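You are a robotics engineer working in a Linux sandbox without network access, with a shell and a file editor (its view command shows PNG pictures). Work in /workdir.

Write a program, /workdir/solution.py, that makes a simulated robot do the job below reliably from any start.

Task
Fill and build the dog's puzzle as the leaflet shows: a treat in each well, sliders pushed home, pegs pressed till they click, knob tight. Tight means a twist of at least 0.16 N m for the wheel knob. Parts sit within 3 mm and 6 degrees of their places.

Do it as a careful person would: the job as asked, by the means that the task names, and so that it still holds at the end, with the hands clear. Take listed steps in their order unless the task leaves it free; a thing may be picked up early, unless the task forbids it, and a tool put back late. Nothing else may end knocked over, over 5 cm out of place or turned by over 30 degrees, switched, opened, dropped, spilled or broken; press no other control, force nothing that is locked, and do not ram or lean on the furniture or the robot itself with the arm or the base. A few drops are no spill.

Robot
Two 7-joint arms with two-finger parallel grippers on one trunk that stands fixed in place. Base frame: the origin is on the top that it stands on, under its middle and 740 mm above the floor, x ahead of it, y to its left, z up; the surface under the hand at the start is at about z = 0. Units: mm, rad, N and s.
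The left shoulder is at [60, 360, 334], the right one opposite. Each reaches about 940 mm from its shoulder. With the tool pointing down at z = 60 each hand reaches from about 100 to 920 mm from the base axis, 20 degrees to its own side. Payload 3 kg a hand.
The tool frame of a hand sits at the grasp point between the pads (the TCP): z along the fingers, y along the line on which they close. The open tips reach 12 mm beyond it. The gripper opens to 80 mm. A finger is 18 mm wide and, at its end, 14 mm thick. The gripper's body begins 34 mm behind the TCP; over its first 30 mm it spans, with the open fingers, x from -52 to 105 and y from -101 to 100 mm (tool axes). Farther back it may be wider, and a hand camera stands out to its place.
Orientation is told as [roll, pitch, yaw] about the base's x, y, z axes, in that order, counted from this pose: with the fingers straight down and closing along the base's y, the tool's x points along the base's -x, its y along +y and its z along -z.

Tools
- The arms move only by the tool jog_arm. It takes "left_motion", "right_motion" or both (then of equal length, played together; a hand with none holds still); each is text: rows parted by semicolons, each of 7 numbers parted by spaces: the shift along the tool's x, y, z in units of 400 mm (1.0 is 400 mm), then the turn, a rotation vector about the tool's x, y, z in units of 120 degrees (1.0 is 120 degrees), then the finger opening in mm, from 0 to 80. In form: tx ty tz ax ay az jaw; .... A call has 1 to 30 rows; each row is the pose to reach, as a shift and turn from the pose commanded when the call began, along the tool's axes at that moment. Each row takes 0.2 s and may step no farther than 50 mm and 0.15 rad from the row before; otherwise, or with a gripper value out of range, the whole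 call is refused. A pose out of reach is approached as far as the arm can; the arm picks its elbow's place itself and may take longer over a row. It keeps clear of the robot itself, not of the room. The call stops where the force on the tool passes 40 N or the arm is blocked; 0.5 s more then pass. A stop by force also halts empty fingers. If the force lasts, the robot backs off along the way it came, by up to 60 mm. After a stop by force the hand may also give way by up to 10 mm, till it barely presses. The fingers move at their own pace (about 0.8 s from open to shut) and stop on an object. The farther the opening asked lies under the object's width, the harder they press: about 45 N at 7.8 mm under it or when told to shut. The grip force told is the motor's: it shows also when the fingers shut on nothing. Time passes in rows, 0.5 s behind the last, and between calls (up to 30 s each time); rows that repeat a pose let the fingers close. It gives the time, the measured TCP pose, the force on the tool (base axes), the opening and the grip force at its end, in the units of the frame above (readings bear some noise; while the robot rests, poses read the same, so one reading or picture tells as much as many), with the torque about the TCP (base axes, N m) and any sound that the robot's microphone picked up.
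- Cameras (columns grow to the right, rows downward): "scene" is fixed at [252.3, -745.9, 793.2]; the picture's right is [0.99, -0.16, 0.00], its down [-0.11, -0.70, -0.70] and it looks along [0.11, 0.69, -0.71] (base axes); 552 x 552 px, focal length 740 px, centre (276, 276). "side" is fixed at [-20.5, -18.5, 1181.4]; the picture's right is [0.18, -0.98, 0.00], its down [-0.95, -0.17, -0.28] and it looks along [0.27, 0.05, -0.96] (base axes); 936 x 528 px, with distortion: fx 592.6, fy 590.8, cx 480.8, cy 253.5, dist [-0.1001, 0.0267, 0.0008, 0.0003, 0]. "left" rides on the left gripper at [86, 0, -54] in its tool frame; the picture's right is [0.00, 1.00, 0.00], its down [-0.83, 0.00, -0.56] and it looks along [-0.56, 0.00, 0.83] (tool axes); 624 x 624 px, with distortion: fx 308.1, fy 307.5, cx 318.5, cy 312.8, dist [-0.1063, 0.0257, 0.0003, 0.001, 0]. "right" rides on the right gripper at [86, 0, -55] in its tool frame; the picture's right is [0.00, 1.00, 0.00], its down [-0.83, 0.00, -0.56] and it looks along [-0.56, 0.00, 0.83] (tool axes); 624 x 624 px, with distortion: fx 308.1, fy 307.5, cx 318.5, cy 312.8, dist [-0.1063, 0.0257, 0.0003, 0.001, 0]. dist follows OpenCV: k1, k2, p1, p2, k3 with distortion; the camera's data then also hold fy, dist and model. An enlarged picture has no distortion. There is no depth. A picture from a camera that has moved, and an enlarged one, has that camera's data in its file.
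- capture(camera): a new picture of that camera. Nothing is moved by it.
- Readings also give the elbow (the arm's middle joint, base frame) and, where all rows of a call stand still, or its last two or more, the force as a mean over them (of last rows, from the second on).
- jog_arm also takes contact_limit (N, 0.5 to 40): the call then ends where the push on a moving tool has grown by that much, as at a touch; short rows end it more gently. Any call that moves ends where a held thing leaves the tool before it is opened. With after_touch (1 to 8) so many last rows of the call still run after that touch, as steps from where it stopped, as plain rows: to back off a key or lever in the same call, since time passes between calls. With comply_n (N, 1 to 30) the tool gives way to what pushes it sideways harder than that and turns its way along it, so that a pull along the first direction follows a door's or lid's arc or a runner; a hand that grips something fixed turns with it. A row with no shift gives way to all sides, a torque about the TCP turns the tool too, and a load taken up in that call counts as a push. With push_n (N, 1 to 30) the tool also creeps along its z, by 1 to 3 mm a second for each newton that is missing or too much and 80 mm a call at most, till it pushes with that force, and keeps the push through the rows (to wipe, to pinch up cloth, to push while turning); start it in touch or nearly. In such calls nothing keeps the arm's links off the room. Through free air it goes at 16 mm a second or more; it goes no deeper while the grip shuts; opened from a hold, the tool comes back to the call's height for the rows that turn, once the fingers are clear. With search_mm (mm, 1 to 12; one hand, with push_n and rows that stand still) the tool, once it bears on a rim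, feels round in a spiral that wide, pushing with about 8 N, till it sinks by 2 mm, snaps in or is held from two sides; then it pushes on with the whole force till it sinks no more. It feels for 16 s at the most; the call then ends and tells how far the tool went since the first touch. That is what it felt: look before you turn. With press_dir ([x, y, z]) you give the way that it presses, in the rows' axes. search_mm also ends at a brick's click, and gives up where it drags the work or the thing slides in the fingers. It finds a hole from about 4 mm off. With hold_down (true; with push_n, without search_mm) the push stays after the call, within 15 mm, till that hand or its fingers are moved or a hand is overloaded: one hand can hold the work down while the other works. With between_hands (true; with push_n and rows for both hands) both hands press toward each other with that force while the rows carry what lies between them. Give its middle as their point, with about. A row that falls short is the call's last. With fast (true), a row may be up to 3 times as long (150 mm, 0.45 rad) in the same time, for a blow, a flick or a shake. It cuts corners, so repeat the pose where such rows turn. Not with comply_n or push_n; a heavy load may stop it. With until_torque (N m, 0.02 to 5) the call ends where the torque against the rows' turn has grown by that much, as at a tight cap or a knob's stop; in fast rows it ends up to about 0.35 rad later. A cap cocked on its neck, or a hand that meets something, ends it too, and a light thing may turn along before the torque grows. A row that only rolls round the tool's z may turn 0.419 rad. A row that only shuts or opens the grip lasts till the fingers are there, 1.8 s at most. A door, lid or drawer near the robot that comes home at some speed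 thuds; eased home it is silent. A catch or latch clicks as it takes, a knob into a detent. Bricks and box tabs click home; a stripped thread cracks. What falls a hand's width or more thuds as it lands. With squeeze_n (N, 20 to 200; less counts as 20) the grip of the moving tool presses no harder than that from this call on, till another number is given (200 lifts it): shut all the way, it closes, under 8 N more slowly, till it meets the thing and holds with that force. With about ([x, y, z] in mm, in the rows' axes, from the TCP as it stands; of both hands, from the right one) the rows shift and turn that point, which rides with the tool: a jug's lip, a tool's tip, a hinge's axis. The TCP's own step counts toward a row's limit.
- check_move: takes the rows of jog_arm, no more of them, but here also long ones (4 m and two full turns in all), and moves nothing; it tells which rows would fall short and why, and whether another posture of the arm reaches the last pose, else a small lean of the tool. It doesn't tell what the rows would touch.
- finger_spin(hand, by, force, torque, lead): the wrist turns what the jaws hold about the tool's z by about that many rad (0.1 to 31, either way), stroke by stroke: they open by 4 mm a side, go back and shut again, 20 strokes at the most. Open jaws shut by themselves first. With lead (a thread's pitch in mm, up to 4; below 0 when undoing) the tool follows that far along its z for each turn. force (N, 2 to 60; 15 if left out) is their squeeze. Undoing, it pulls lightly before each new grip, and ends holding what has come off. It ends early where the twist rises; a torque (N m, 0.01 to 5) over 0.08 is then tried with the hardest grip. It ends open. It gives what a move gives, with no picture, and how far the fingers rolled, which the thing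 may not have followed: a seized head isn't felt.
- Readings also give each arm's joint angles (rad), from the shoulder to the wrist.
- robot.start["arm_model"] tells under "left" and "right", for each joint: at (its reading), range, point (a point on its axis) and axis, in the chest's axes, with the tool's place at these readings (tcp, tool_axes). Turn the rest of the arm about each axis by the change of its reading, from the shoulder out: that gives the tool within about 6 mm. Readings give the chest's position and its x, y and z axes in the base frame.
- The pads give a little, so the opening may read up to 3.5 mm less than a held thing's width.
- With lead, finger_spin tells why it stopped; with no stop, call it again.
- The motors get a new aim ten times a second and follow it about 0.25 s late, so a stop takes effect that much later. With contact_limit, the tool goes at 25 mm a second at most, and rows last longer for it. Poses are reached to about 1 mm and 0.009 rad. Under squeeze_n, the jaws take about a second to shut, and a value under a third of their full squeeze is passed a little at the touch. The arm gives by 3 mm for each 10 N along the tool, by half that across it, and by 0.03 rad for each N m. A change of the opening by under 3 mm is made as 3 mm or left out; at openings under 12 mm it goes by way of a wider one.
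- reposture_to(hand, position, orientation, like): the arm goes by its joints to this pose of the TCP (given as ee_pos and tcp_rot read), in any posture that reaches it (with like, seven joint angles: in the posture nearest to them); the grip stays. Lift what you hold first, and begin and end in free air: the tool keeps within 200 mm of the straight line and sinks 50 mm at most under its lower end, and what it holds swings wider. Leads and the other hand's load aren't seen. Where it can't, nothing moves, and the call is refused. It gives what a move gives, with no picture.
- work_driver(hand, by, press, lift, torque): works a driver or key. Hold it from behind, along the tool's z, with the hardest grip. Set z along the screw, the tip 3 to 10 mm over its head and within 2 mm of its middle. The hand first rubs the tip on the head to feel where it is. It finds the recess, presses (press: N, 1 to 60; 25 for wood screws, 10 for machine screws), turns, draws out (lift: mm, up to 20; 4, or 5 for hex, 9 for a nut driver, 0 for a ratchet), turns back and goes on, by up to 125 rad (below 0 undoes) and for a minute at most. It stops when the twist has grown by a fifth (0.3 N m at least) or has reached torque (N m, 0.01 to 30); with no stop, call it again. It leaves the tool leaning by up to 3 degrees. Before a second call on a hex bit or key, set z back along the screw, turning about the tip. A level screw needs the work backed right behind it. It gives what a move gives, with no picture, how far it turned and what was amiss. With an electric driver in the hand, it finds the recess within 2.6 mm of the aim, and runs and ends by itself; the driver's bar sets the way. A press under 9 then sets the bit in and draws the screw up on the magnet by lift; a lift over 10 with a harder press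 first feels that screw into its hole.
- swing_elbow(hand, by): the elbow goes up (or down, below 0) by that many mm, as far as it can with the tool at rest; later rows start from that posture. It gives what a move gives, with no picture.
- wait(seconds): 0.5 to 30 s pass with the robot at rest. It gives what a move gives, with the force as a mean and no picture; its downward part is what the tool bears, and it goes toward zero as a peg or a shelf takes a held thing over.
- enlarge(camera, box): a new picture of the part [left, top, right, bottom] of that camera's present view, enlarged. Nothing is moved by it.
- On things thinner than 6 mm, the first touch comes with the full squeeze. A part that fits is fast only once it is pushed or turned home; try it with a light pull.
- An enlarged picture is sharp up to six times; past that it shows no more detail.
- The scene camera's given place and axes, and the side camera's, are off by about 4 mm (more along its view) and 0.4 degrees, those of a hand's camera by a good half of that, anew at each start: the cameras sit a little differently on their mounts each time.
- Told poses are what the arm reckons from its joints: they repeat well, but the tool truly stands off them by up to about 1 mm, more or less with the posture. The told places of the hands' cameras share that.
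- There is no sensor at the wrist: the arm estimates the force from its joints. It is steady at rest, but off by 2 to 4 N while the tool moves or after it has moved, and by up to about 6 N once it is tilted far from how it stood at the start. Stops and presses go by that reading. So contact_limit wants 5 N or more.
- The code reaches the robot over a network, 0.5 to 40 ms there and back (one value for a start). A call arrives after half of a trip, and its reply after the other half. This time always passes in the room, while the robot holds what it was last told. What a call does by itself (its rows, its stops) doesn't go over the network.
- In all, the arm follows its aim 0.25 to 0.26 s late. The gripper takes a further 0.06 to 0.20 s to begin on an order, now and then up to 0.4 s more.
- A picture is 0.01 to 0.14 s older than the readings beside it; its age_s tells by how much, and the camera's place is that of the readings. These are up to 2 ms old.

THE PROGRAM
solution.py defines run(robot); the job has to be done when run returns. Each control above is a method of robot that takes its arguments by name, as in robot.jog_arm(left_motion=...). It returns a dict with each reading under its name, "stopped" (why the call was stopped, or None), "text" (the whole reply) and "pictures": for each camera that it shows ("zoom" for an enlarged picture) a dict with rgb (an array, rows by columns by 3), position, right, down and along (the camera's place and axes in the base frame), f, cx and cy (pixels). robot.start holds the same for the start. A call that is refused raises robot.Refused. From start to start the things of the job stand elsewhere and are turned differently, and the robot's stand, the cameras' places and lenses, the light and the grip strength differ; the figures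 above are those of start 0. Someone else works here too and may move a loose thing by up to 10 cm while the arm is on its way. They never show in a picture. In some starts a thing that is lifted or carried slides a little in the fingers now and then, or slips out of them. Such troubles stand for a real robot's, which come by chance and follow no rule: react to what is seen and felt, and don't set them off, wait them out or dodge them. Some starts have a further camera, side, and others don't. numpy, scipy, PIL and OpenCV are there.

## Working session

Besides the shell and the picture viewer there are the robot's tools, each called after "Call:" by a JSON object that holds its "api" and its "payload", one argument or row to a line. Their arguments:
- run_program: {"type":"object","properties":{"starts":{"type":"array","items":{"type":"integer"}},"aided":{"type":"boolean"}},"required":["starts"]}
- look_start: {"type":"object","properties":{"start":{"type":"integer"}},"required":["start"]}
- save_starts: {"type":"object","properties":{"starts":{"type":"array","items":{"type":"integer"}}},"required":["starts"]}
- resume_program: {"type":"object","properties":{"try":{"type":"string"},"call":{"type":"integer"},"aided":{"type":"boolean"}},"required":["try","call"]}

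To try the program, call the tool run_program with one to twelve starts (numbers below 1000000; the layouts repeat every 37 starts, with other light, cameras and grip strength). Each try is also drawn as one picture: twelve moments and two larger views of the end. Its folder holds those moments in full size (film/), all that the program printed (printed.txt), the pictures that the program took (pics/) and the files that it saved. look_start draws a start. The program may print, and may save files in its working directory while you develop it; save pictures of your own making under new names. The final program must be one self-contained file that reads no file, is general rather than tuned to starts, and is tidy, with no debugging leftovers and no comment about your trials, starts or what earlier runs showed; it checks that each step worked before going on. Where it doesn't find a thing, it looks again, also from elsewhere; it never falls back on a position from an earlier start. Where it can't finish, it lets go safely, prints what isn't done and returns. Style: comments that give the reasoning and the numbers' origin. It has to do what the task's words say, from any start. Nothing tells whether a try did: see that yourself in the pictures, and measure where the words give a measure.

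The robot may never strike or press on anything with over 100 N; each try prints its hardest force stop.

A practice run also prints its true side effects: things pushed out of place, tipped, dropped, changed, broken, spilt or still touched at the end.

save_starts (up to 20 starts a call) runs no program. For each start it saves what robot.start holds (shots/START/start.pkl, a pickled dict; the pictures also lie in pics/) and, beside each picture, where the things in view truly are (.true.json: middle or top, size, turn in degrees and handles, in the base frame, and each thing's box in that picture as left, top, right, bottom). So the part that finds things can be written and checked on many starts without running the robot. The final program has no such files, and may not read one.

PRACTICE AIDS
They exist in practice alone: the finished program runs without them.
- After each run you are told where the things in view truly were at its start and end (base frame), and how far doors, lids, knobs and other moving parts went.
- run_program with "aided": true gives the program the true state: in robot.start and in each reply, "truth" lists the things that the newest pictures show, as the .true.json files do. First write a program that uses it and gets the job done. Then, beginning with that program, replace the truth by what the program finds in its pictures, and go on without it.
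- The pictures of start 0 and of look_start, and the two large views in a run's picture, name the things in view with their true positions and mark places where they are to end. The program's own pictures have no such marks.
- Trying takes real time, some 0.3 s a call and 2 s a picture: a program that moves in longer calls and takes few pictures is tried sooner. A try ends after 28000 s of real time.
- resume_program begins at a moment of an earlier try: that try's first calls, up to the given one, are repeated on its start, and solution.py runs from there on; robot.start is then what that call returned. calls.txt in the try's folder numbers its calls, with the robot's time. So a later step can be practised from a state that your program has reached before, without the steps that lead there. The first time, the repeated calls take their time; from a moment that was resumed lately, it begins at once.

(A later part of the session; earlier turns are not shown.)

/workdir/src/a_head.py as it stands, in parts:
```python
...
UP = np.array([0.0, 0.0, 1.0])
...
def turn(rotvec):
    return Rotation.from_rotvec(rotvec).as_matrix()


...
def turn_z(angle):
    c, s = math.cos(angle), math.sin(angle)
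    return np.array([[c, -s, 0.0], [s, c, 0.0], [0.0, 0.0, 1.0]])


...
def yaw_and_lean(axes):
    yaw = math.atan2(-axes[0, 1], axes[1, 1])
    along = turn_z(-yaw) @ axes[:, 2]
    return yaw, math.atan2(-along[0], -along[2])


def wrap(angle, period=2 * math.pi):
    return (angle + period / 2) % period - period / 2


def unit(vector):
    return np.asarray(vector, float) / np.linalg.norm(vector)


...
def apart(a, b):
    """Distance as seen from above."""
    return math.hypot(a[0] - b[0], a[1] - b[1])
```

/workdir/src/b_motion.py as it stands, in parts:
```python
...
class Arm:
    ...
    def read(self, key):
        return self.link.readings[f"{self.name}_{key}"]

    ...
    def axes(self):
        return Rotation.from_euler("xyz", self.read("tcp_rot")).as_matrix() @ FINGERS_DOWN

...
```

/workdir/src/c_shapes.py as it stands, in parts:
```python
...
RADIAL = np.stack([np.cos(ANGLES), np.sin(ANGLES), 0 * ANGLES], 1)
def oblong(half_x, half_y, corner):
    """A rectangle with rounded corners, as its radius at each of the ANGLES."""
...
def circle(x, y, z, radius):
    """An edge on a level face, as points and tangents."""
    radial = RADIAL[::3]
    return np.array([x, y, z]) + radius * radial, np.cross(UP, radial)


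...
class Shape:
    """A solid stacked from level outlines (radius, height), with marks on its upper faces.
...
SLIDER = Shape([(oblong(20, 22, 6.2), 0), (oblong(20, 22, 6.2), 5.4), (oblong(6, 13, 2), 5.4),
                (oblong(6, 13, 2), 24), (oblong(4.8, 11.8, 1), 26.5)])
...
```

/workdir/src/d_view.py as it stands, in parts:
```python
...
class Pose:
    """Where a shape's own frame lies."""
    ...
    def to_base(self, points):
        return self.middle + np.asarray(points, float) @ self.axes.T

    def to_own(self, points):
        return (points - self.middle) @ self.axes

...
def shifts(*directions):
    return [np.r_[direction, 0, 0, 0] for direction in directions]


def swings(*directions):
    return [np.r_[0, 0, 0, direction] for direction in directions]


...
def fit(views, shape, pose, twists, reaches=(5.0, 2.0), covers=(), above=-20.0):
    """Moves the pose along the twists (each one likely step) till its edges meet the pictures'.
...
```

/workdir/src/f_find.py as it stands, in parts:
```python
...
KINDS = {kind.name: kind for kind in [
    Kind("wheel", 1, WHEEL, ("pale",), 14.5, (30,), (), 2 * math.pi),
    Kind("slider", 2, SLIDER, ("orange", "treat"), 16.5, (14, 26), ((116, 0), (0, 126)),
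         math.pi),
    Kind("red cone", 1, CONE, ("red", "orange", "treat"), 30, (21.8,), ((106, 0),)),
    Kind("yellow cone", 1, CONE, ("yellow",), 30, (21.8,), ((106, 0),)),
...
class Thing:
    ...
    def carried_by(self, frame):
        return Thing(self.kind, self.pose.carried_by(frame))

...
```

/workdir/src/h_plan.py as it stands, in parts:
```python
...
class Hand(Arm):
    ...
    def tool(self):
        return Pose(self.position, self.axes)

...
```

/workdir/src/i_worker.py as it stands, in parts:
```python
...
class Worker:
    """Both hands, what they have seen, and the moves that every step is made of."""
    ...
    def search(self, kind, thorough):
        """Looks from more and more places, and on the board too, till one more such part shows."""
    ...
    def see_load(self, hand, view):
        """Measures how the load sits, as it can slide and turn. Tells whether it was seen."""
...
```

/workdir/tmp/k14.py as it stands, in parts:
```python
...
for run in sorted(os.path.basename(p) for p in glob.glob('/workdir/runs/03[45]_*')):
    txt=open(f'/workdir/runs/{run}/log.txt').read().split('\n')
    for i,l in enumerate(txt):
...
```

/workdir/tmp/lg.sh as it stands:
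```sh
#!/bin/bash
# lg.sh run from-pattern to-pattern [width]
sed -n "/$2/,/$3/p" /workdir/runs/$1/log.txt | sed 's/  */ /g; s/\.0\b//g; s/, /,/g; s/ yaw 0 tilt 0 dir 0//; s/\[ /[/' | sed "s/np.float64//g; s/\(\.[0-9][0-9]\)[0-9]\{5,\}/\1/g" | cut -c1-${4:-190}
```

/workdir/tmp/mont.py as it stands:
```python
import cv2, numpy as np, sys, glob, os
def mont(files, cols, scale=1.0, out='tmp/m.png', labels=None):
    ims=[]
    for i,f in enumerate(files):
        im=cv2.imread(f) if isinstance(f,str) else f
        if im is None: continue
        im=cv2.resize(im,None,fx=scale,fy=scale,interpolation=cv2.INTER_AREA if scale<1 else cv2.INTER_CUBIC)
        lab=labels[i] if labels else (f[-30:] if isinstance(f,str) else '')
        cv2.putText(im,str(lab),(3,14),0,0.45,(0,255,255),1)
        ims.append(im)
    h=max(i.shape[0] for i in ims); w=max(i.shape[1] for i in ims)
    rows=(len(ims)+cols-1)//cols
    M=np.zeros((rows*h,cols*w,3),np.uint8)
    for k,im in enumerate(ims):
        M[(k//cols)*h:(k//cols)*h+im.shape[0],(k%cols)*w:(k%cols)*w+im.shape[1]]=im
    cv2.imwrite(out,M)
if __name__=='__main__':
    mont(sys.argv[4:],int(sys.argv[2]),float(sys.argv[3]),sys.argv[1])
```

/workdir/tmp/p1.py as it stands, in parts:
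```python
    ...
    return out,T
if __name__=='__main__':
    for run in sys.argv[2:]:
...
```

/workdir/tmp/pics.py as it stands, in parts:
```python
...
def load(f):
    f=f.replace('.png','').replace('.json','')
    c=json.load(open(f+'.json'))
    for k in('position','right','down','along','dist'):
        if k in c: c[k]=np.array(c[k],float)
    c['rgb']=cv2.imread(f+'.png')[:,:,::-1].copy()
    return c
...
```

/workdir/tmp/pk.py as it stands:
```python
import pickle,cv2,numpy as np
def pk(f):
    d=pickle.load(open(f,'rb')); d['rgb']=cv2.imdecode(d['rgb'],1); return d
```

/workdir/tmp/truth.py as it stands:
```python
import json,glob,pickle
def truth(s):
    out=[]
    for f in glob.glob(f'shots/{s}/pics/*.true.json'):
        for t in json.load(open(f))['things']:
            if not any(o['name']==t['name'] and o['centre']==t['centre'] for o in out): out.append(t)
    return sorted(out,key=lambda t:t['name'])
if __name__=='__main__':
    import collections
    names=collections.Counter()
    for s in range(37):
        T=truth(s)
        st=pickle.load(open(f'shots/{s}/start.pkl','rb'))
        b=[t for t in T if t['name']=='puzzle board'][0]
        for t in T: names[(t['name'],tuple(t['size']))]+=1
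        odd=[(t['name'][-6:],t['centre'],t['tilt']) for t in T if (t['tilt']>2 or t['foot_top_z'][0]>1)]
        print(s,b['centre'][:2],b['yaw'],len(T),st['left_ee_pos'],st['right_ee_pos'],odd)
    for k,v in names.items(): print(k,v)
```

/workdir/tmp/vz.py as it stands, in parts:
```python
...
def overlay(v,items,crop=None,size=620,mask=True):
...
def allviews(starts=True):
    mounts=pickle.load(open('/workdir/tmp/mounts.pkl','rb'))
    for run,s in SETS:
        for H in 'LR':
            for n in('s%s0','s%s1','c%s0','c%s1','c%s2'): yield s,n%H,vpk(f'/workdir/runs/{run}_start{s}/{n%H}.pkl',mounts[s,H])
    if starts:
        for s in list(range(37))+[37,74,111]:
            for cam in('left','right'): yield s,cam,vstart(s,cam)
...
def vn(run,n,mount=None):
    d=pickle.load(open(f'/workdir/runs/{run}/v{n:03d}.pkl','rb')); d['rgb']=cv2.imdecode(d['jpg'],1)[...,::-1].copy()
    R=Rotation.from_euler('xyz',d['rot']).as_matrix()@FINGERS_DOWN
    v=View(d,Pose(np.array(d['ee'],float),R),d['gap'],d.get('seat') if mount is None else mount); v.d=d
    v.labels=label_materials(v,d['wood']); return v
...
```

```bash
cd /workdir; tmp/lg.sh 038_start403 '==== first slider attempt 0' '==== second slider' 200 | grep -v -E ' plan | check |call' | sed 's/ q \[.*//' | head -32; echo; tmp/lg.sh 038_start395 '==== wheel attempt 0' '==== collar' 200 | grep -v -E ' plan | check |call' | sed 's/ q \[.*//' | head -22; echo;  tmp/lg.sh 038_start401 '==== second slider attempt 0' '==== first peg' 200 | grep -v -E ' plan | check |call' | sed 's/ q \[.*//' | head -16; python3 -c "
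import json
d=json.load(open('shots/0/pics/000_scene.true.json'))
for t in d['things']: print(t['name'],t['size'],t['foot_top_z'],end='; ')"
```

```text
[455.1] approach right [209.4,-480.8,25.1] yaw -30 lean 50 hover 85.11 cost 1.53 ok
[455.1] locate v98 slider [205.4,-478.5,13.2] -> [205.2,-477.5,13.2] yaw 149.5 tilt 0 dir 0 0.72 0.96 [([205,-477,14],-30,0)] 0.5s
[458.5] lower right err [0.2,-0.5,0.8] F [1.4,2.4,0.7]
[460.5] grip slider gap 25.2 load [-6.4,0,12] 
[464] approach right [404.5,-80.2,56.9] yaw 83 lean 50 hover 116.88 cost 0.87 ok
[464] board [99] [374.6,37] 82.69 score 0.87 moved [0.1,-0.7] [([375,37,37],83,0)]
[464] load v100 [-0.2,-1.2,6.7] change [6.3,-1.2,-5.3] [0,-1.9,-0] score [0.62,0.65,0.71] base [407,-85.7,112.7] yaw -97.7 tilt 2 dir -100 [([406,-86,105],83,0)]
[466.8] approach right [404.7,-91.1,48.5] yaw -97 lean 52 hover 108.52 cost 2.01 ok
[466.8] board [101] [374.4,37.1] 82.65 score 0.76 moved [-0.2,0.1] [([375,37,37],83,0)]
[466.8] load v102 [-0.9,-0.8,8.1] change [-0.8,0.3,1.4] [0,6.7,-0] score [0.61,0.66,0.74] base [404.4,-86.1,102.6] yaw 82.9 tilt 7 dir -95 [([405,-86,97],-97,2)]
[469.6] approach right [403.7,-80.5,50.6] yaw 83 lean 45 hover 110.65 cost 0.79 ok
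[469.6] board [103] [374.6,37.3] 82.74 score 0.89 moved [0.3,0.3] [([375,37,37],83,0)]
[469.6] load v104 [-2.5,-1.5,9.2] change [-1.5,-0.7,1] [-0,-1.6,0] score [0.73,0.72,0.78] base [404.1,-85.1,103.1] yaw -97.4 tilt 1 dir -119 [([403,-84,99],83,4)]
[472.1] lower right err [-0.2,0.6,10.6] F [-0.2,1.7,2.3]
first slider: the slider stays 5.4 mm above its seat
[478.7] approach right [403.5,-80.2,52.3] yaw 83 lean 47 hover 112.31 cost 0.82 ok
[478.7] board [105] [374.7,37] 82.71 score 0.86 moved [0.1,-0.4] [([375,37,37],83,0)]
[478.7] load v106 [-2.3,-1.5,9.5] change [0.2,0,0.3] [-0,-0,0] score [0.73,0.74,0.71] base [404.4,-85.8,104.5] yaw -97.3 tilt 0 dir 141 [([403,-85,100],83,3)]
[481] lower right err [-0,-0.4,9.9] F [-1,1.5,2.6]
first slider: the slider stays 4.2 mm above its seat
[500.2] approach right [403.6,-80.3,52.4] yaw 83 lean 47 hover 112.36 cost 0.82 ok
[500.2] board [107] [374.1,31.9] 82.26 score 0.87 moved [-0.7,-5.1] [([374,32,37],82,0)]
[500.2] load v108 [5.1,-2.9,2.5] change [7.3,-1.4,-6.9] [0,-4.7,-0] score [0.68,0.65,0.77] base [406.2,-86,114.2] yaw -97.4 tilt 5 dir -96 [([403,-85,100],83,3)]
first slider: the slider can't be put there as it is held
[501.4] set_down
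[504.4] approach right [361.4,-185.9,16.2] yaw -105 lean 46 hover 76.21 cost 2.84 ok
[504.4] load v110 [9.1,-3,-0.3] change [4,-0.1,-2.8] [-0,-8.2,0] score [0.59,0.59,0.6,0.6,0.59,0.79] base [360.4,-179.4,82.5] yaw 75 tilt 14 dir 74 [([363,-182,64],-105,4)]
[507.1] approach right [368,-174.8,24.1] yaw 15 lean -0 hover 84.13 cost 3.57 ok
[507.1] load v112 [9,-3.1,-0.4] change [-0.1,-0.1,-0.1] [0,-0,-0] score [0.78,0.78,0.79] base [360,-179.5,84.8] yaw -164.4 tilt 60 dir -165 [([374,-172,73],16,50)]
[509.6] lower right err [-0.1,-0.4,11.4] F [0.9,1.1,-0.4]
[511.4] locate v114 slider [359.8,-180.4,13.2] -> [379.5,-171.9,13.2] yaw -165.1 tilt 0 dir 0 0.77 0.79 [([379,-172,14],15,0)] 0.4s
[513.4] approach right [379.5,-171.9,22.5] yaw 15 lean -0 hover 82.5 cost 0.49 ok

[201.2] approach right [466.9,214.6,20.5] yaw 30 lean -0 hover 80.5 cost 0.16 ok
[201.2] locate v76 wheel [466.9,214.6,11] -> [467.5,215.2,10.9] yaw -90.1 tilt 0 dir 0 0.82 0.97 [([468,215,11],-90,0)] 0.1s
[204.3] lower right err [0.4,-0,-0.6] F [-1.2,0.6,1.3]
[206.5] grip wheel gap 29.2 load [0.3,0,8.7] 
[208.6] approach right [240,-12.9,50.7] yaw 120 lean -0 hover 110.7 cost 0.28 ok
[208.6] board [77] [241.3,-52.2] 0.34 score 0.85 moved [1,0.9] [([241,-53,37],0,0)]
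[208.6] load v78 [0.4,0.1,8.9] change [0.1,0.1,0.1] [0,-0,-0] score [0.77,0.79,0.79] base [240.1,-13.6,100.7] yaw 0.3 tilt 0 dir 154 [([241,-14,101],0,0)]
[211] lower right err [0.2,0.3,42] F [-0.3,1.6,0.2]
wheel: the wheel stays 42 mm above its seat
[212.7] approach right [241,-11.9,50.8] yaw 120 lean -0 hover 110.85 cost 0.26 ok
[212.7] board [79] [241.1,-52] 0.28 score 0.84 moved [-0.3,0.2] [([241,-53,37],0,0)]
[212.7] load v80 [0.3,-0.1,8.8] change [-0.1,-0.1,-0.1] [0,0,0] score [0.78,0.79,0.8] base [240.5,-12,101.9] yaw 0.4 tilt 0 dir 30 [([241,-13,101],0,0)]
[216.7] lower right err [0.5,-0.3,0.2] F [-1.4,0.8,0.1]
[219.2] board [81] [241.4,-52.1] 0.24 score 0.84 moved [0.4,-0.1] [([241,-53,37],0,0)]
[219.2] inspect v81 wheel -> [0.4,39.9,41.9] yaw 0.3 tilt 0 dir 0 0.75 [0.4,39.9,41.9] yaw 0.3 tilt 0 dir 0 [([0.7,40.1,42],-0.2,0)]
[708.8] approach right [240.8,20.7,61] yaw 90 lean 17 hover 121 cost 0.9 ok
[708.8] board [170] [240.7,-52.2] 0.23 score 0.85 moved [0.2,1.1] [([241,-52,37],0,0)]
[715.2] approach left [240.4,21.8,69.4] yaw -90 lean 17 hover 129.37 cost 1.74 ok
[715.2] board [171] [240.5,-52.3] -0.28 score 0.7 moved [-0.2,-0.1] [([241,-52,37],0,0)]
[715.2] inspect v171 wheel -> [0.4,39.2,41.9] yaw 0.5 tilt 0 dir 0 0.8 [0.4,39.2,41.9] yaw 0.5 tilt 0 dir 0 [([0.3,40.3,42],0.3,0)]
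[715.2] board [173] [240.3,-52.4] -0.34 score 0.71 moved [-0.2,-0.2] [([241,-52,37],0,0)]
[715.2] inspect v173 knob -> [-0.4,40.8,70.9] 0.86 [-0.4,40.8,70.9] yaw 0 tilt 0 dir 0 []

[484.2] approach right [392,-441.1,24.4] yaw 10 lean 15 hover 84.42 cost 0.58 ok
[484.2] locate v106 slider [390.4,-441.4,13.2] -> [393.2,-441.4,13.2] yaw 99.9 tilt 0 dir 0 0.65 0.98 [([393,-442,14],100,0)] 0.7s
[487.9] lower right err [-1.1,-0.5,-0] F [1.9,3.8,1.6]
[490] grip slider gap 13.3 load [-2.4,0,10.8] 
[491.6] approach right [342.1,-146.6,55.3] yaw 0 lean 15 hover 115.3 cost 0.26 ok
[491.6] board [107] [386.7,-29] -90.02 score 0.85 moved [0.4,-0.6] [([387,-29,37],-90,0)]
[491.6] load v108 [-2.3,0,11.1] change [0.1,0,0.3] [-0,6.9,0] score [0.62,0.68,0.73] base [341.4,-146.1,104.3] yaw 90.3 tilt 7 dir 0 [([341,-146,104],90,0)]
[494.3] lower right err [0.2,-0.4,2.3] F [2.6,2.1,1.6]
second slider: the slider stays 2.1 mm above its seat
[501.9] approach right [340.9,-147.1,55.6] yaw -0 lean 8 hover 115.57 cost 0.39 ok
[501.9] board [109] [386.7,-29.4] -89.67 score 0.88 moved [0,-0.3] [([387,-30,37],-90,0)]
[501.9] load v110 [-2.4,0.1,11.1] change [-0,0.1,-0] [0,-0,-0] score [0.71,0.72,0.72] base [341.8,-147.1,104.4] yaw 90 tilt 0 dir 93 [([341,-147,105],90,6)]
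[504.8] lower right err [0.1,-0.2,2] F [3.8,2.7,3.1]
[512.2] board [111] [386.8,-29.4] -89.73 score 0.87 moved [0,0] [([387,-29,37],-90,0)]
[512.2] inspect v111 second slider -> [118.5,-44.7,44.2] yaw 0.2 tilt 0 dir 0 0.63 [118.5,-44.7,44.2] yaw 0.2 tilt 0 dir 0 [([118.4,-45.3,45],180.7,0)]
[518.1] approach left [310.7,-147.7,57.5] yaw -90 lean -0 hover 117.5 cost 0 ok
puzzle board [310.0, 210.0, 74.0] [0.0, 74.0]; round dog treat [22.0, 22.0, 15.0] [0.0, 15.0]; round dog treat [22.0, 22.0, 15.0] [-4.0, 26.0]; round dog treat [22.0, 22.0, 15.0] [0.0, 15.0]; round dog treat [22.0, 22.0, 15.0] [0.0, 15.0]; round dog treat [22.0, 22.0, 15.0] [0.0, 15.0]; round dog treat [22.0, 22.0, 15.0] [0.0, 15.0]; round dog treat [22.0, 22.0, 15.0] [0.0, 15.0]; round dog treat [22.0, 22.0, 15.0] [0.0, 15.0]; window wheel [101.0, 101.0, 22.0] [0.0, 22.0]; wheel collar [24.0, 23.0, 9.0] [0.0, 9.0]; puzzle slider [40.0, 44.0, 27.0] [0.0, 27.0]; puzzle slider [40.0, 44.0, 27.0] [0.0, 27.0]; red cone [38.0, 38.0, 41.0] [0.0, 41.0]; yellow cone [38.0, 38.0, 41.0] [0.0, 41.0]; blue cone [38.0, 38.0, 41.0] [0.0, 41.0]; 
```

```bash
cd /workdir; sed -n 110,231p src/f_find.py
```

```text
        *(place(f"{side} slider", "slider", (x, SLIDER_HOME, BOARD_TOP), lips, (x, -45, BOARD_TOP))
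          for side, x in sides),
        # A peg's 12 mm shank goes in freely but for the last 5.6 mm.
        *(place(f"{side} peg", "peg", (x, PEG_HOLE, BOARD_TOP - 12), lips,
                (x, PEG_HOLE, BOARD_TOP - 6)) for side, x in sides),
        *(place(f"{colour} cone", f"{colour} cone", (*well, BOARD_TOP - 7), BOARD_TOP)
          for colour, well in CONE_WELLS.items()),
    ]


PLACES = leaflet_places()


def centroid(mask):
    moments = cv2.moments(mask, True)
    return np.array([moments["m10"], moments["m01"]]) / max(moments["m00"], 1)


def patch_near(view, kind, guess):
    """The pixels of a kind's colours round the guess, following their middle a little way."""
    scale, centre = view.scale(guess), view.project(guess)
    size = np.ones((max(1, round(scale)),) * 2, np.uint8)
    mask = cv2.morphologyEx(made_of(view.labels, *kind.materials), cv2.MORPH_OPEN, size)
    reach = np.linalg.norm(kind.shape.hull, axis=1).max() + 2
    for slack in (6, 3, 1):
        disc = np.zeros_like(mask)
        cv2.circle(disc, [int(value) for value in centre], int((reach + slack) * scale), 1, -1)
        patch = mask & disc
        centre = centroid(patch) if patch.any() else centre
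    return patch


def overlap(outline, patch):
    return cv2.countNonZero(outline & patch) / max(cv2.countNonZero(outline | patch), 1)


def fit_window(view, pose, covers=()):
    """The wheel's turn shows in so few edge points that it is fitted apart from its place."""
    return fit([view], WHEEL, pose, swings(0.1 * UP), (8,), covers)


def refine(view, thing, floors):
    """Fits a thing's edges and sets it on the nearest of the floors. Gives the edge score."""
    kind, pose = thing.kind, thing.pose
    sight = unit(pose.middle - view.camera.middle)
    across = unit(np.cross(UP, pose.axes[:, 2]) + 1e-6 * X_AXIS)
    flat = abs(pose.axes[2, 2]) > 0.999
    turns = swings(0.2 * UP) if kind.shape is SLIDER or not flat else []
    if kind.name == "treat":
        turns = swings(0.25 * across, 0.25 * np.cross(pose.axes[:, 2], across))
    level_shifts = shifts(2 * X_AXIS, 2 * Y_AXIS)
    thing.pose, _ = fit([view], kind.shape, pose, level_shifts + shifts(5 * sight) + turns,
                        (4.0, 2.0))
    if kind.name == "treat" and abs(thing.pose.axes[2, 2]) > math.cos(0.2):
        thing.pose.axes, turns = pose.axes if flat else np.eye(3), []
    # Only its size tells how far off it is, to 1 % or so: only from close by does that
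    # outweigh the likeliest floor.
    doubt = 0.025 * np.linalg.norm(pose.middle - view.camera.middle)
    floor = min(floors, key=lambda height: abs(height - thing.foot) + doubt * (height != floors[0]))
    thing.pose.middle = thing.pose.middle + sight * (floor - thing.foot) / sight[2]
    thing.pose, score = fit([view], kind.shape, thing.pose, level_shifts + turns, ())
    if kind.shape is WHEEL:
        thing.pose, score = fit_window(view, thing.pose)
    return score


def right_way_up(view, thing, known):
    """Tells a thing's ends apart by a dark middle: a treat's spot on top, the knob's hole below.

    Seen edge-on, it keeps the direction known from an earlier look.
    """
    pose, shape = thing.pose, thing.kind.shape
    facing = unit(view.camera.middle - pose.middle) @ pose.axes[:, 2]
    rings = pose.to_base([circle(0, 0, math.copysign(shape.height / 2, facing), radius)[0]
                          for radius in (2.5, 7)])
    agrees = not known or known.axes[:, 2] @ pose.axes[:, 2] > 0
    if abs(facing) > (0.25 if known else 0.1) and view.shows(rings) > 0.8:
        middle, rim = np.median(view.sample(view.tones, view.project(rings))[..., 0], axis=1)
        dark = rim - middle > 0.3  # the spot and the hole are darker by 0.6 or more
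        agrees = (dark == (shape is TREAT)) == (facing > 0)
    return pose if agrees else Pose(pose.middle, pose.axes * [1, -1, -1])


def locate(view, kind, guess, floors, least, known=None):
    """The thing of this kind near the guess in an enlarged view, or None.

    Each way it may lie is laid over the patch of its colour, and those that match best have
    their edges fitted, after the pose known from an earlier look and the upright one. The
    product of edge score and overlap has to reach the least that is asked.
    """
    patch = patch_near(view, kind, guess)
    if not patch.any():
        return None
    centre, trials = centroid(patch), []
    for axes in ([known.axes] if known else []) + kind.rests():
        thing = Thing(kind, kind.resting(guess, axes, floors[0]))
        for _ in range(2):
            seen, wanted = view.on_level([centroid(thing.outline(view)), centre],
                                         thing.pose.middle[2])
            thing.pose.middle = thing.pose.middle + np.clip(wanted - seen, -25, 25)
        trials.append((overlap(thing.outline(view), patch), thing))
    first = bool(known) + (not kind.period)
    trials[first:] = sorted(trials[first:], key=lambda trial: -trial[0])
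    trials = trials[:17 if kind.shape in (TREAT, KNOB) else 8]  # their outlines tell little
    if known:  # unshifted, too, since a sheen on the wood can lead the patch astray
        trials.insert(1, (0, Thing(kind, replace(known))))
    best, best_score = None, 0.0
    for _, thing in trials:
        score = refine(view, thing, floors) * overlap(thing.outline(view), patch)
        if score > best_score + 0.01:
            best, best_score = thing, score
        if best_score > 0.72:
            break
    if best_score <= least:
        return None
    if kind.shape in (TREAT, KNOB):
        best.pose = right_way_up(view, best, known)
    if kind.shape is KNOB and best.pose.tilt > 3:
        refine(view, best, [floor + KNOB_DOME for floor in floors])
    return best
```

```bash
cd /workdir/tmp; cat > k15.py <<'E'
from vz import *
import re
def loads(kindname,runs='03[458]_*'):
    out=[]
    for run in sorted(os.path.basename(p) for p in glob.glob('/workdir/runs/'+runs)):
        txt=open(f'/workdir/runs/{run}/log.txt').read().split('\n'); kind=None; first=False
        for l in txt:
            m=re.search(r'\]   grip (.*?) gap (\S+) load (\[.*?\])',l)
            if m: kind=m[1]; first=True; gl=np.array(eval(m[3]))
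            m=re.search(r'load v(\d+) (\[.*?\]) change (\[.*?\]) (\[.*?\]) score (\[.*?\]) base (\[.*?\]) yaw (\S+) tilt (\S+) dir (\S+) (\[.*\])',l)
            if m and kind and kindname in kind:
                tr=eval(m[10])
                if tr and apart(tr[0][0],eval(m[6]))<25: out.append(dict(run=run,n=int(m[1]),first=first,load=np.array(eval(m[2])),change=np.array(eval(m[3])),rot=np.array(eval(m[4])),scores=eval(m[5].replace('np.float64','')),base=np.array(eval(m[6])),yaw=float(m[7]),tilt=float(m[8]),truth=tr[0],gl=gl))
                first=False
    return out
if __name__=='__main__':
  for k in ('slider','wheel','cone','treat','collar'):
    L=[d for d in loads(k) if d['first'] and d['truth'][2]<3]
    dz=np.array([d['base'][2]-d['truth'][0][2] for d in L]); dxy=np.array([apart(d['base'],d['truth'][0]) for d in L]); tl=np.array([d['tilt'] for d in L])
    print(k,len(L),'dz',np.percentile(dz,[0,10,50,90,100]).round(1),'dxy',np.percentile(dxy,[50,90,100]).round(1),'tilt',np.percentile(tl,[50,75,90,100]))
  L=[d for d in loads('slider') if d['first'] and d['truth'][2]<3]; ims=[]
  L.sort(key=lambda d:-(d['base'][2]-d['truth'][0][2]))
  for d in L[:3]+sorted(L,key=lambda d:-d['tilt'])[:3]:
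    v=vn(d['run'],d['n']); y=d['yaw']+np.degrees(wrap(math.radians(d['truth'][1]-d['yaw']),math.pi))
    p=Pose(np.array(d['truth'][0],float)-0.5*UP,turn_z(math.radians(y))); s=unit(p.middle-v.camera.middle); a=unit(np.cross(s,UP))
    p,sc=fit([v],SLIDER,p,shifts(2*a,2*np.cross(a,s))+swings(0.02*UP),(3,1.5)); print(d['run'],d['n'],round(sc,2))
    ims.append(overlay(v,[(SLIDER,p)],crop=1.15,size=520))
  cv2.imwrite('o.png',np.vstack([np.hstack(ims[:3]),np.hstack(ims[3:])]))
E
python k15.py
```

```text
slider 43 dz [-3.5 -1.2 -0.2  1.2  7.7] dxy [0.7 1.5 3.8] tilt [0. 2. 4. 8.]
wheel 20 dz [-0.6 -0.4 -0.1  0.7  1.2] dxy [0.6 1.  1.5] tilt [0. 0. 0. 0.]
cone 59 dz [-1.  -0.5  0.   0.6  1.8] dxy [0.6 0.9 2. ] tilt [0. 0. 0. 1.]
treat 162 dz [-1.  -0.5  0.   0.7  1.8] dxy [0.7 1.3 2. ] tilt [0. 0. 0. 2.]
collar 20 dz [-0.4 -0.3  0.1  0.4  0.7] dxy [0.7 1.4 1.9] tilt [0. 0. 0. 1.]
038_start403 100 0.59
038_start398 118 0.66
038_start396 117 0.7
035_start383 101 0.68
035_start391 109 0.61
038_start401 108 0.64
```

View /workdir/tmp/o.png

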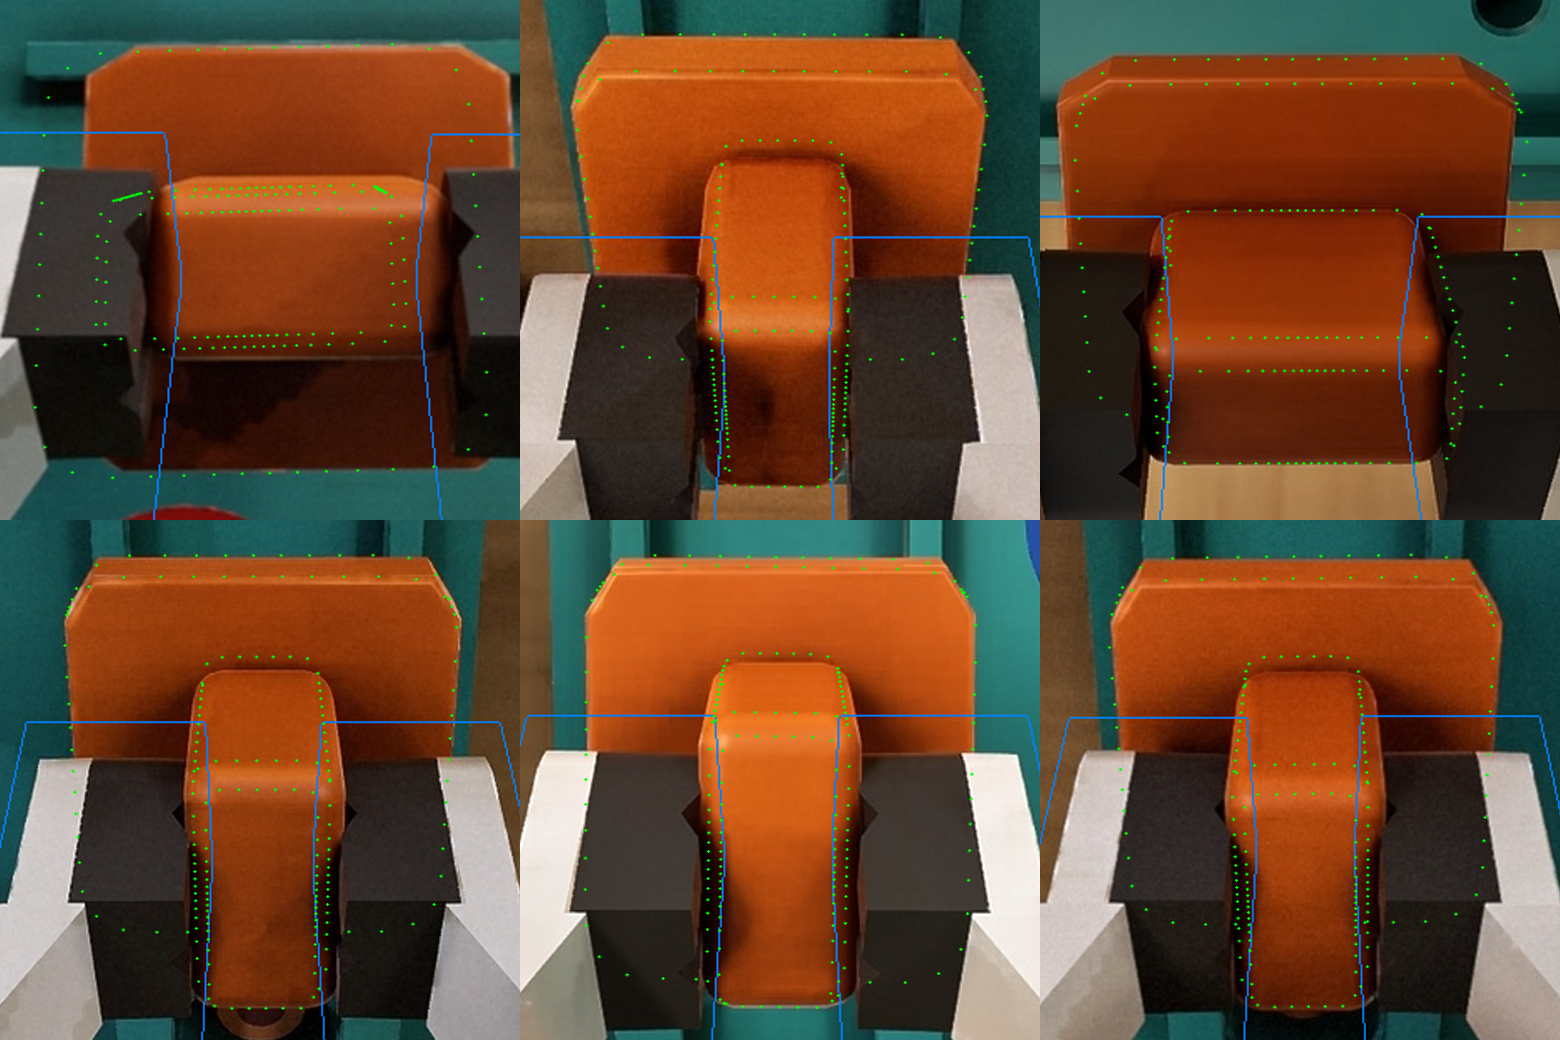

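```bash
cd /workdir/tmp; cat > k16.py <<'E'
from k15 import *
from multiprocessing import Pool
def octo(hx,hy,c):
    a=np.abs(RADIAL[:,:2]); return 1/np.max([a[:,0]/hx,a[:,1]/hy,a.sum(1)/(hx+hy-c)],0)
P0=dict(hx=20,hy=22,c=4,t=5.4,ax=7,ay=13,r=3,z1=24,z2=26.5,ins=1.2)
def mk(p):
    pl=octo(p['hx'],p['hy'],p['c']); h=oblong(p['ax'],p['ay'],p['r'])
    return Shape([(pl,0),(pl,p['t']),(h,p['t']),(h,p['z1']),(oblong(p['ax']-p['ins'],p['ay']-p['ins'],max(0.3,p['r']-p['ins'])),p['z2'])])
def data():
    D=[]
    for d in loads('slider'):
        if d['first'] and d['truth'][2]<1:
            v=vn(d['run'],d['n']); 
            y=d['yaw']+np.degrees(wrap(math.radians(d['truth'][1]-d['yaw']),math.pi))
            m=np.array(d['truth'][0],float)-0.3*UP; own=v.tool.to_own(m); own[1]=0
            D.append((v,Pose(v.tool.to_base(own),turn_z(math.radians(y))),'load',d['run'],d['n']))
    for run in sorted(os.path.basename(p) for p in glob.glob('/workdir/runs/03[458]_*')):
        for l in open(f'/workdir/runs/{run}/log.txt'):
            m=re.search(r'locate v(\d+) slider \[.*?\] -> (\[.*?\]) yaw (\S+) tilt 0 .* (\[\(.*\)\])',l)
            if m:
                v=vn(run,int(m[1])); tr=eval(m[4])[0]
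                if v.tool.middle[2]<130 and tr[2]==0 and tr[0][2]==14 and apart(tr[0],eval(m[2]))<8:
                    y=float(m[3]); D.append((v,Pose(np.array([*tr[0][:2],13.5]),turn_z(math.radians(y))),'loc',run,int(m[1])))
    return D
D=data()
def ev(S,fixed=True):
    out=[]
    for v,p,k,*_ in D:
        s=unit(p.middle-v.camera.middle); a=unit(np.cross(s,UP)); fr=shifts(1*a,1*np.cross(a,s))+swings(0.02*UP)
        q,sc=fit([v],S,Pose(p.middle+(S.height/2-13.5)*UP,p.axes),fr+([] if fixed else shifts(3*s)+swings(0.1*a)),(2.5,1.5) if fixed else (5,1.5))
        out.append((sc,(q.middle-p.middle-(S.height/2-13.5)*UP)@s,math.degrees(q.tilt),k=='load'))
    return np.array(out)
def f(p): return ev(mk(p))[:,0].mean()
def rep(S):
    o=ev(S,False)
    for k in (1,0):
        x=o[o[:,3]==k]; print(['loc','load'][k],len(x),'score',np.percentile(x[:,0],[0,10,50]).round(2),'depth',np.percentile(x[:,1],[0,10,50,90,100]).round(1),'tilt',np.percentile(x[:,2],[50,90,100]).round(1))
if __name__=='__main__':
    print(len(D),os.cpu_count(),ev(SLIDER)[:,0].mean()); rep(SLIDER)
    p=dict(P0); best=f(p); print(best)
    with Pool(os.cpu_count()) as pool:
      for step in (0.6,0.4,0.25):
        for k in p:
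            C=[{**p,k:p[k]+d*step} for d in (-2,-1,1,2)]; sc=pool.map(f,C)
            if max(sc)>best+0.001: best=max(sc); p=C[int(np.argmax(sc))]
        print(round(best,3),{k:round(x,2) for k,x in p.items()},flush=True)
    rep(mk(p))
E
export OMP_NUM_THREADS=1 OPENBLAS_NUM_THREADS=1; time timeout 570 python k16.py
```

```text
89 2 0.7175465118668808
load 40 score [0.67 0.7  0.77] depth [-3.2 -1.6 -0.   1.8  8.7] tilt [ 1.8  7.5 10.8]
loc 49 score [0.61 0.65 0.74] depth [-3.9 -1.2  0.5  2.   9.9] tilt [1.3 4.  7.8]
0.7459447208256555
0.767 {'hx': 20, 'hy': 22, 'c': 3.4, 't': 5.4, 'ax': 7, 'ay': 13, 'r': 3, 'z1': 24.6, 'z2': 25.9, 'ins': 1.2}
0.767 {'hx': 20, 'hy': 22, 'c': 3.4, 't': 5.4, 'ax': 7, 'ay': 13, 'r': 3, 'z1': 24.6, 'z2': 25.9, 'ins': 1.2}
0.769 {'hx': 20, 'hy': 22, 'c': 3.4, 't': 5.4, 'ax': 7, 'ay': 13, 'r': 3, 'z1': 24.6, 'z2': 26.15, 'ins': 1.2}
load 40 score [0.67 0.74 0.8 ] depth [-9.5 -1.4 -0.   1.2  6.6] tilt [1.2 4.2 5.3]
loc 49 score [0.75 0.76 0.8 ] depth [-1.2 -0.1  0.7  1.4  2.2] tilt [0.6 2.4 6.1]
real	1m40.799s
user	2m53.528s
sys	0m1.252s
```

```bash
cd /workdir/tmp; cat > k17.py <<'E'
from k15 import *
import types
def octo(hx,hy,c):
    a=np.abs(RADIAL[:,:2]); return 1/np.max([a[:,0]/hx,a[:,1]/hy,a.sum(1)/(hx+hy-c)],0)
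P0={'hx': 20, 'hy': 22, 'c': 3.4, 't': 5.4, 'ax': 7, 'ay': 13, 'r': 3, 'z1': 24.6, 'z2': 26.3, 'ins': 1.2}
def mk(p,thin=0):
    pl=octo(p['hx'],p['hy'],p['c']); h=oblong(p['ax'],p['ay'],p['r'])
    S=Shape([(pl,0),(pl,p['t']),(h,p['t']),(h,p['z1']),(oblong(p['ax']-p['ins'],p['ay']-p['ins'],max(0.3,p['r']-p['ins'])),p['z2'])])
    if thin:
        r=np.hypot(*S.points[:,:2].T); idx=np.arange(len(r)); keep=(r>18)|~S.sharp|(idx%thin==0)
        for k in('points','tangents','left','right','sharp'): setattr(S,k,getattr(S,k)[keep])
    return S
L=[d for d in loads('slider') if d['truth'][2]<8]
for d in L: d['v']=vn(d['run'],d['n'])
def run_(S,slide=0,swing=0,show=False,only_first=True):
    out=[]
    for d in L:
        if d['truth'][2]>0: continue
        v=d['v']; y=d['yaw']+np.degrees(wrap(math.radians(d['truth'][1]-d['yaw']),math.pi)); T=np.array(d['truth'][0],float)-0.6*UP
        own=v.tool.to_own(T); own[1]=0
        A=turn_z(math.radians(y)); ty=yaw_and_lean(v.tool.axes)[0]; A=turn_z(ty+round((math.radians(y)-ty)/(math.pi/2))*math.pi/2)
        b=Pose(v.tool.to_base(own)+slide*UP,turn(swing*v.tool.axes[:,1])@A)
        K=replace(KINDS['slider'],shape=S)
        h=types.SimpleNamespace(carried=Thing(K,b),axes=v.tool.axes,tool=v.tool,gap=v.gap,width=v.gap,zoom=lambda *a:v,load=None)
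        Worker.see_load(None,h,v); q=h.load.pose.carried_by(v.tool)
        out.append((apart(q.middle,T),q.middle[2]-T[2],math.degrees(q.tilt)))
        if show and (out[-1][0]>2 or out[-1][2]>3): print('   ',d['run'],d['n'],np.round(out[-1],1),'lean',round(math.degrees(yaw_and_lean(v.tool.axes)[1])),'gap',v.gap)
    o=np.array(out); print('slide',slide,'swing',swing,len(o),'xy',np.percentile(o[:,0],[50,90,100]).round(1),'z',np.percentile(o[:,1],[0,10,50,90,100]).round(1),'tilt',np.percentile(o[:,2],[50,90,100]).round(1))
if __name__=='__main__':
  for n,S in (('old',SLIDER),('new',mk(P0)),('thin2',mk(P0,2)),('thin3',mk(P0,3))):
    print(n); run_(S,show=n!='old'); run_(S,4); run_(S,0,0.15)
E
export OMP_NUM_THREADS=1 OPENBLAS_NUM_THREADS=1; time timeout 570 python k17.py
```

```text
old
slide 0 swing 0 41 xy [0.7 1.7 2.6] z [-7.2 -1.1  0.4  1.7  6.3] tilt [ 0.   4.7 10.3]
slide 4 swing 0 41 xy [0.7 1.4 1.9] z [-2.1 -0.4  0.9  3.2 13.4] tilt [0.2 4.1 7.7]
slide 0 swing 0.15 41 xy [0.8 1.9 2.7] z [-11.   -2.1   0.3   1.2   2.6] tilt [ 2.3  8.6 11.2]
new
    035_start385 98 [0.1 0.2 5.2] lean 0 gap 25.4
    035_start385 107 [ 1.  -0.3  5.5] lean 0 gap 25.4
    038_start396 117 [1.3 0.7 3. ] lean 15 gap 25.2
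    038_start396 129 [ 1.1 -0.5  5.8] lean 0 gap 25.9
    038_start399 115 [ 0.4 -0.2  3.5] lean 0 gap 25.2
slide 0 swing 0 41 xy [0.6 1.4 1.7] z [-1.1 -0.5  0.1  0.8  3.2] tilt [0.  3.  5.8]
slide 4 swing 0 41 xy [0.7 1.6 1.7] z [-1.1 -0.6  0.2  1.8  5.3] tilt [0.  4.2 5.8]
slide 0 swing 0.15 41 xy [0.8 1.6 2.6] z [-4.6 -1.   0.1  1.   1.7] tilt [2.6 8.6 8.6]
thin2
    035_start385 107 [ 1.  -0.3  5.3] lean 0 gap 25.4
    035_start386 102 [0.9 1.2 3.4] lean 30 gap 25.3
    035_start389 105 [ 1.4 -0.5  4.8] lean 0 gap 25.5
slide 0 swing 0 41 xy [0.6 1.5 1.6] z [-1.  -0.5  0.1  0.9  1.7] tilt [0.  2.2 5.3]
slide 4 swing 0 41 xy [ 0.9  1.6 10. ] z [-3.3 -0.6  0.1  1.5  7.8] tilt [0.  4.8 9.6]
slide 0 swing 0.15 41 xy [0.7 1.5 1.8] z [-6.9 -1.   0.1  0.7  1.9] tilt [1.8 8.6 8.6]
thin3
    035_start383 101 [1.3 0.3 7.5] lean 15 gap 13.4
    035_start383 112 [ 1.1 -2.8  9.7] lean 30 gap 13.4
    035_start385 98 [0.2 0.1 5. ] lean 0 gap 25.4
    035_start385 107 [ 1.  -0.3  5.2] lean 0 gap 25.4
    035_start386 102 [0.9 1.3 3.9] lean 30 gap 25.3
    035_start388 104 [ 1.1 -0.7  4.8] lean 0 gap 25.4
slide 0 swing 0 41 xy [0.6 1.4 1.6] z [-2.8 -0.7  0.1  1.1  1.8] tilt [0.  4.8 9.7]
slide 4 swing 0 41 xy [0.8 1.6 9.8] z [-4.  -1.   0.1  1.1  3.9] tilt [ 0.   5.5 12. ]
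slide 0 swing 0.15 41 xy [0.6 1.5 1.8] z [-9.  -1.8  0.   0.8  2. ] tilt [ 1.7  8.6 13.8]
real	0m20.615s
user	0m19.941s
sys	0m0.622s
```

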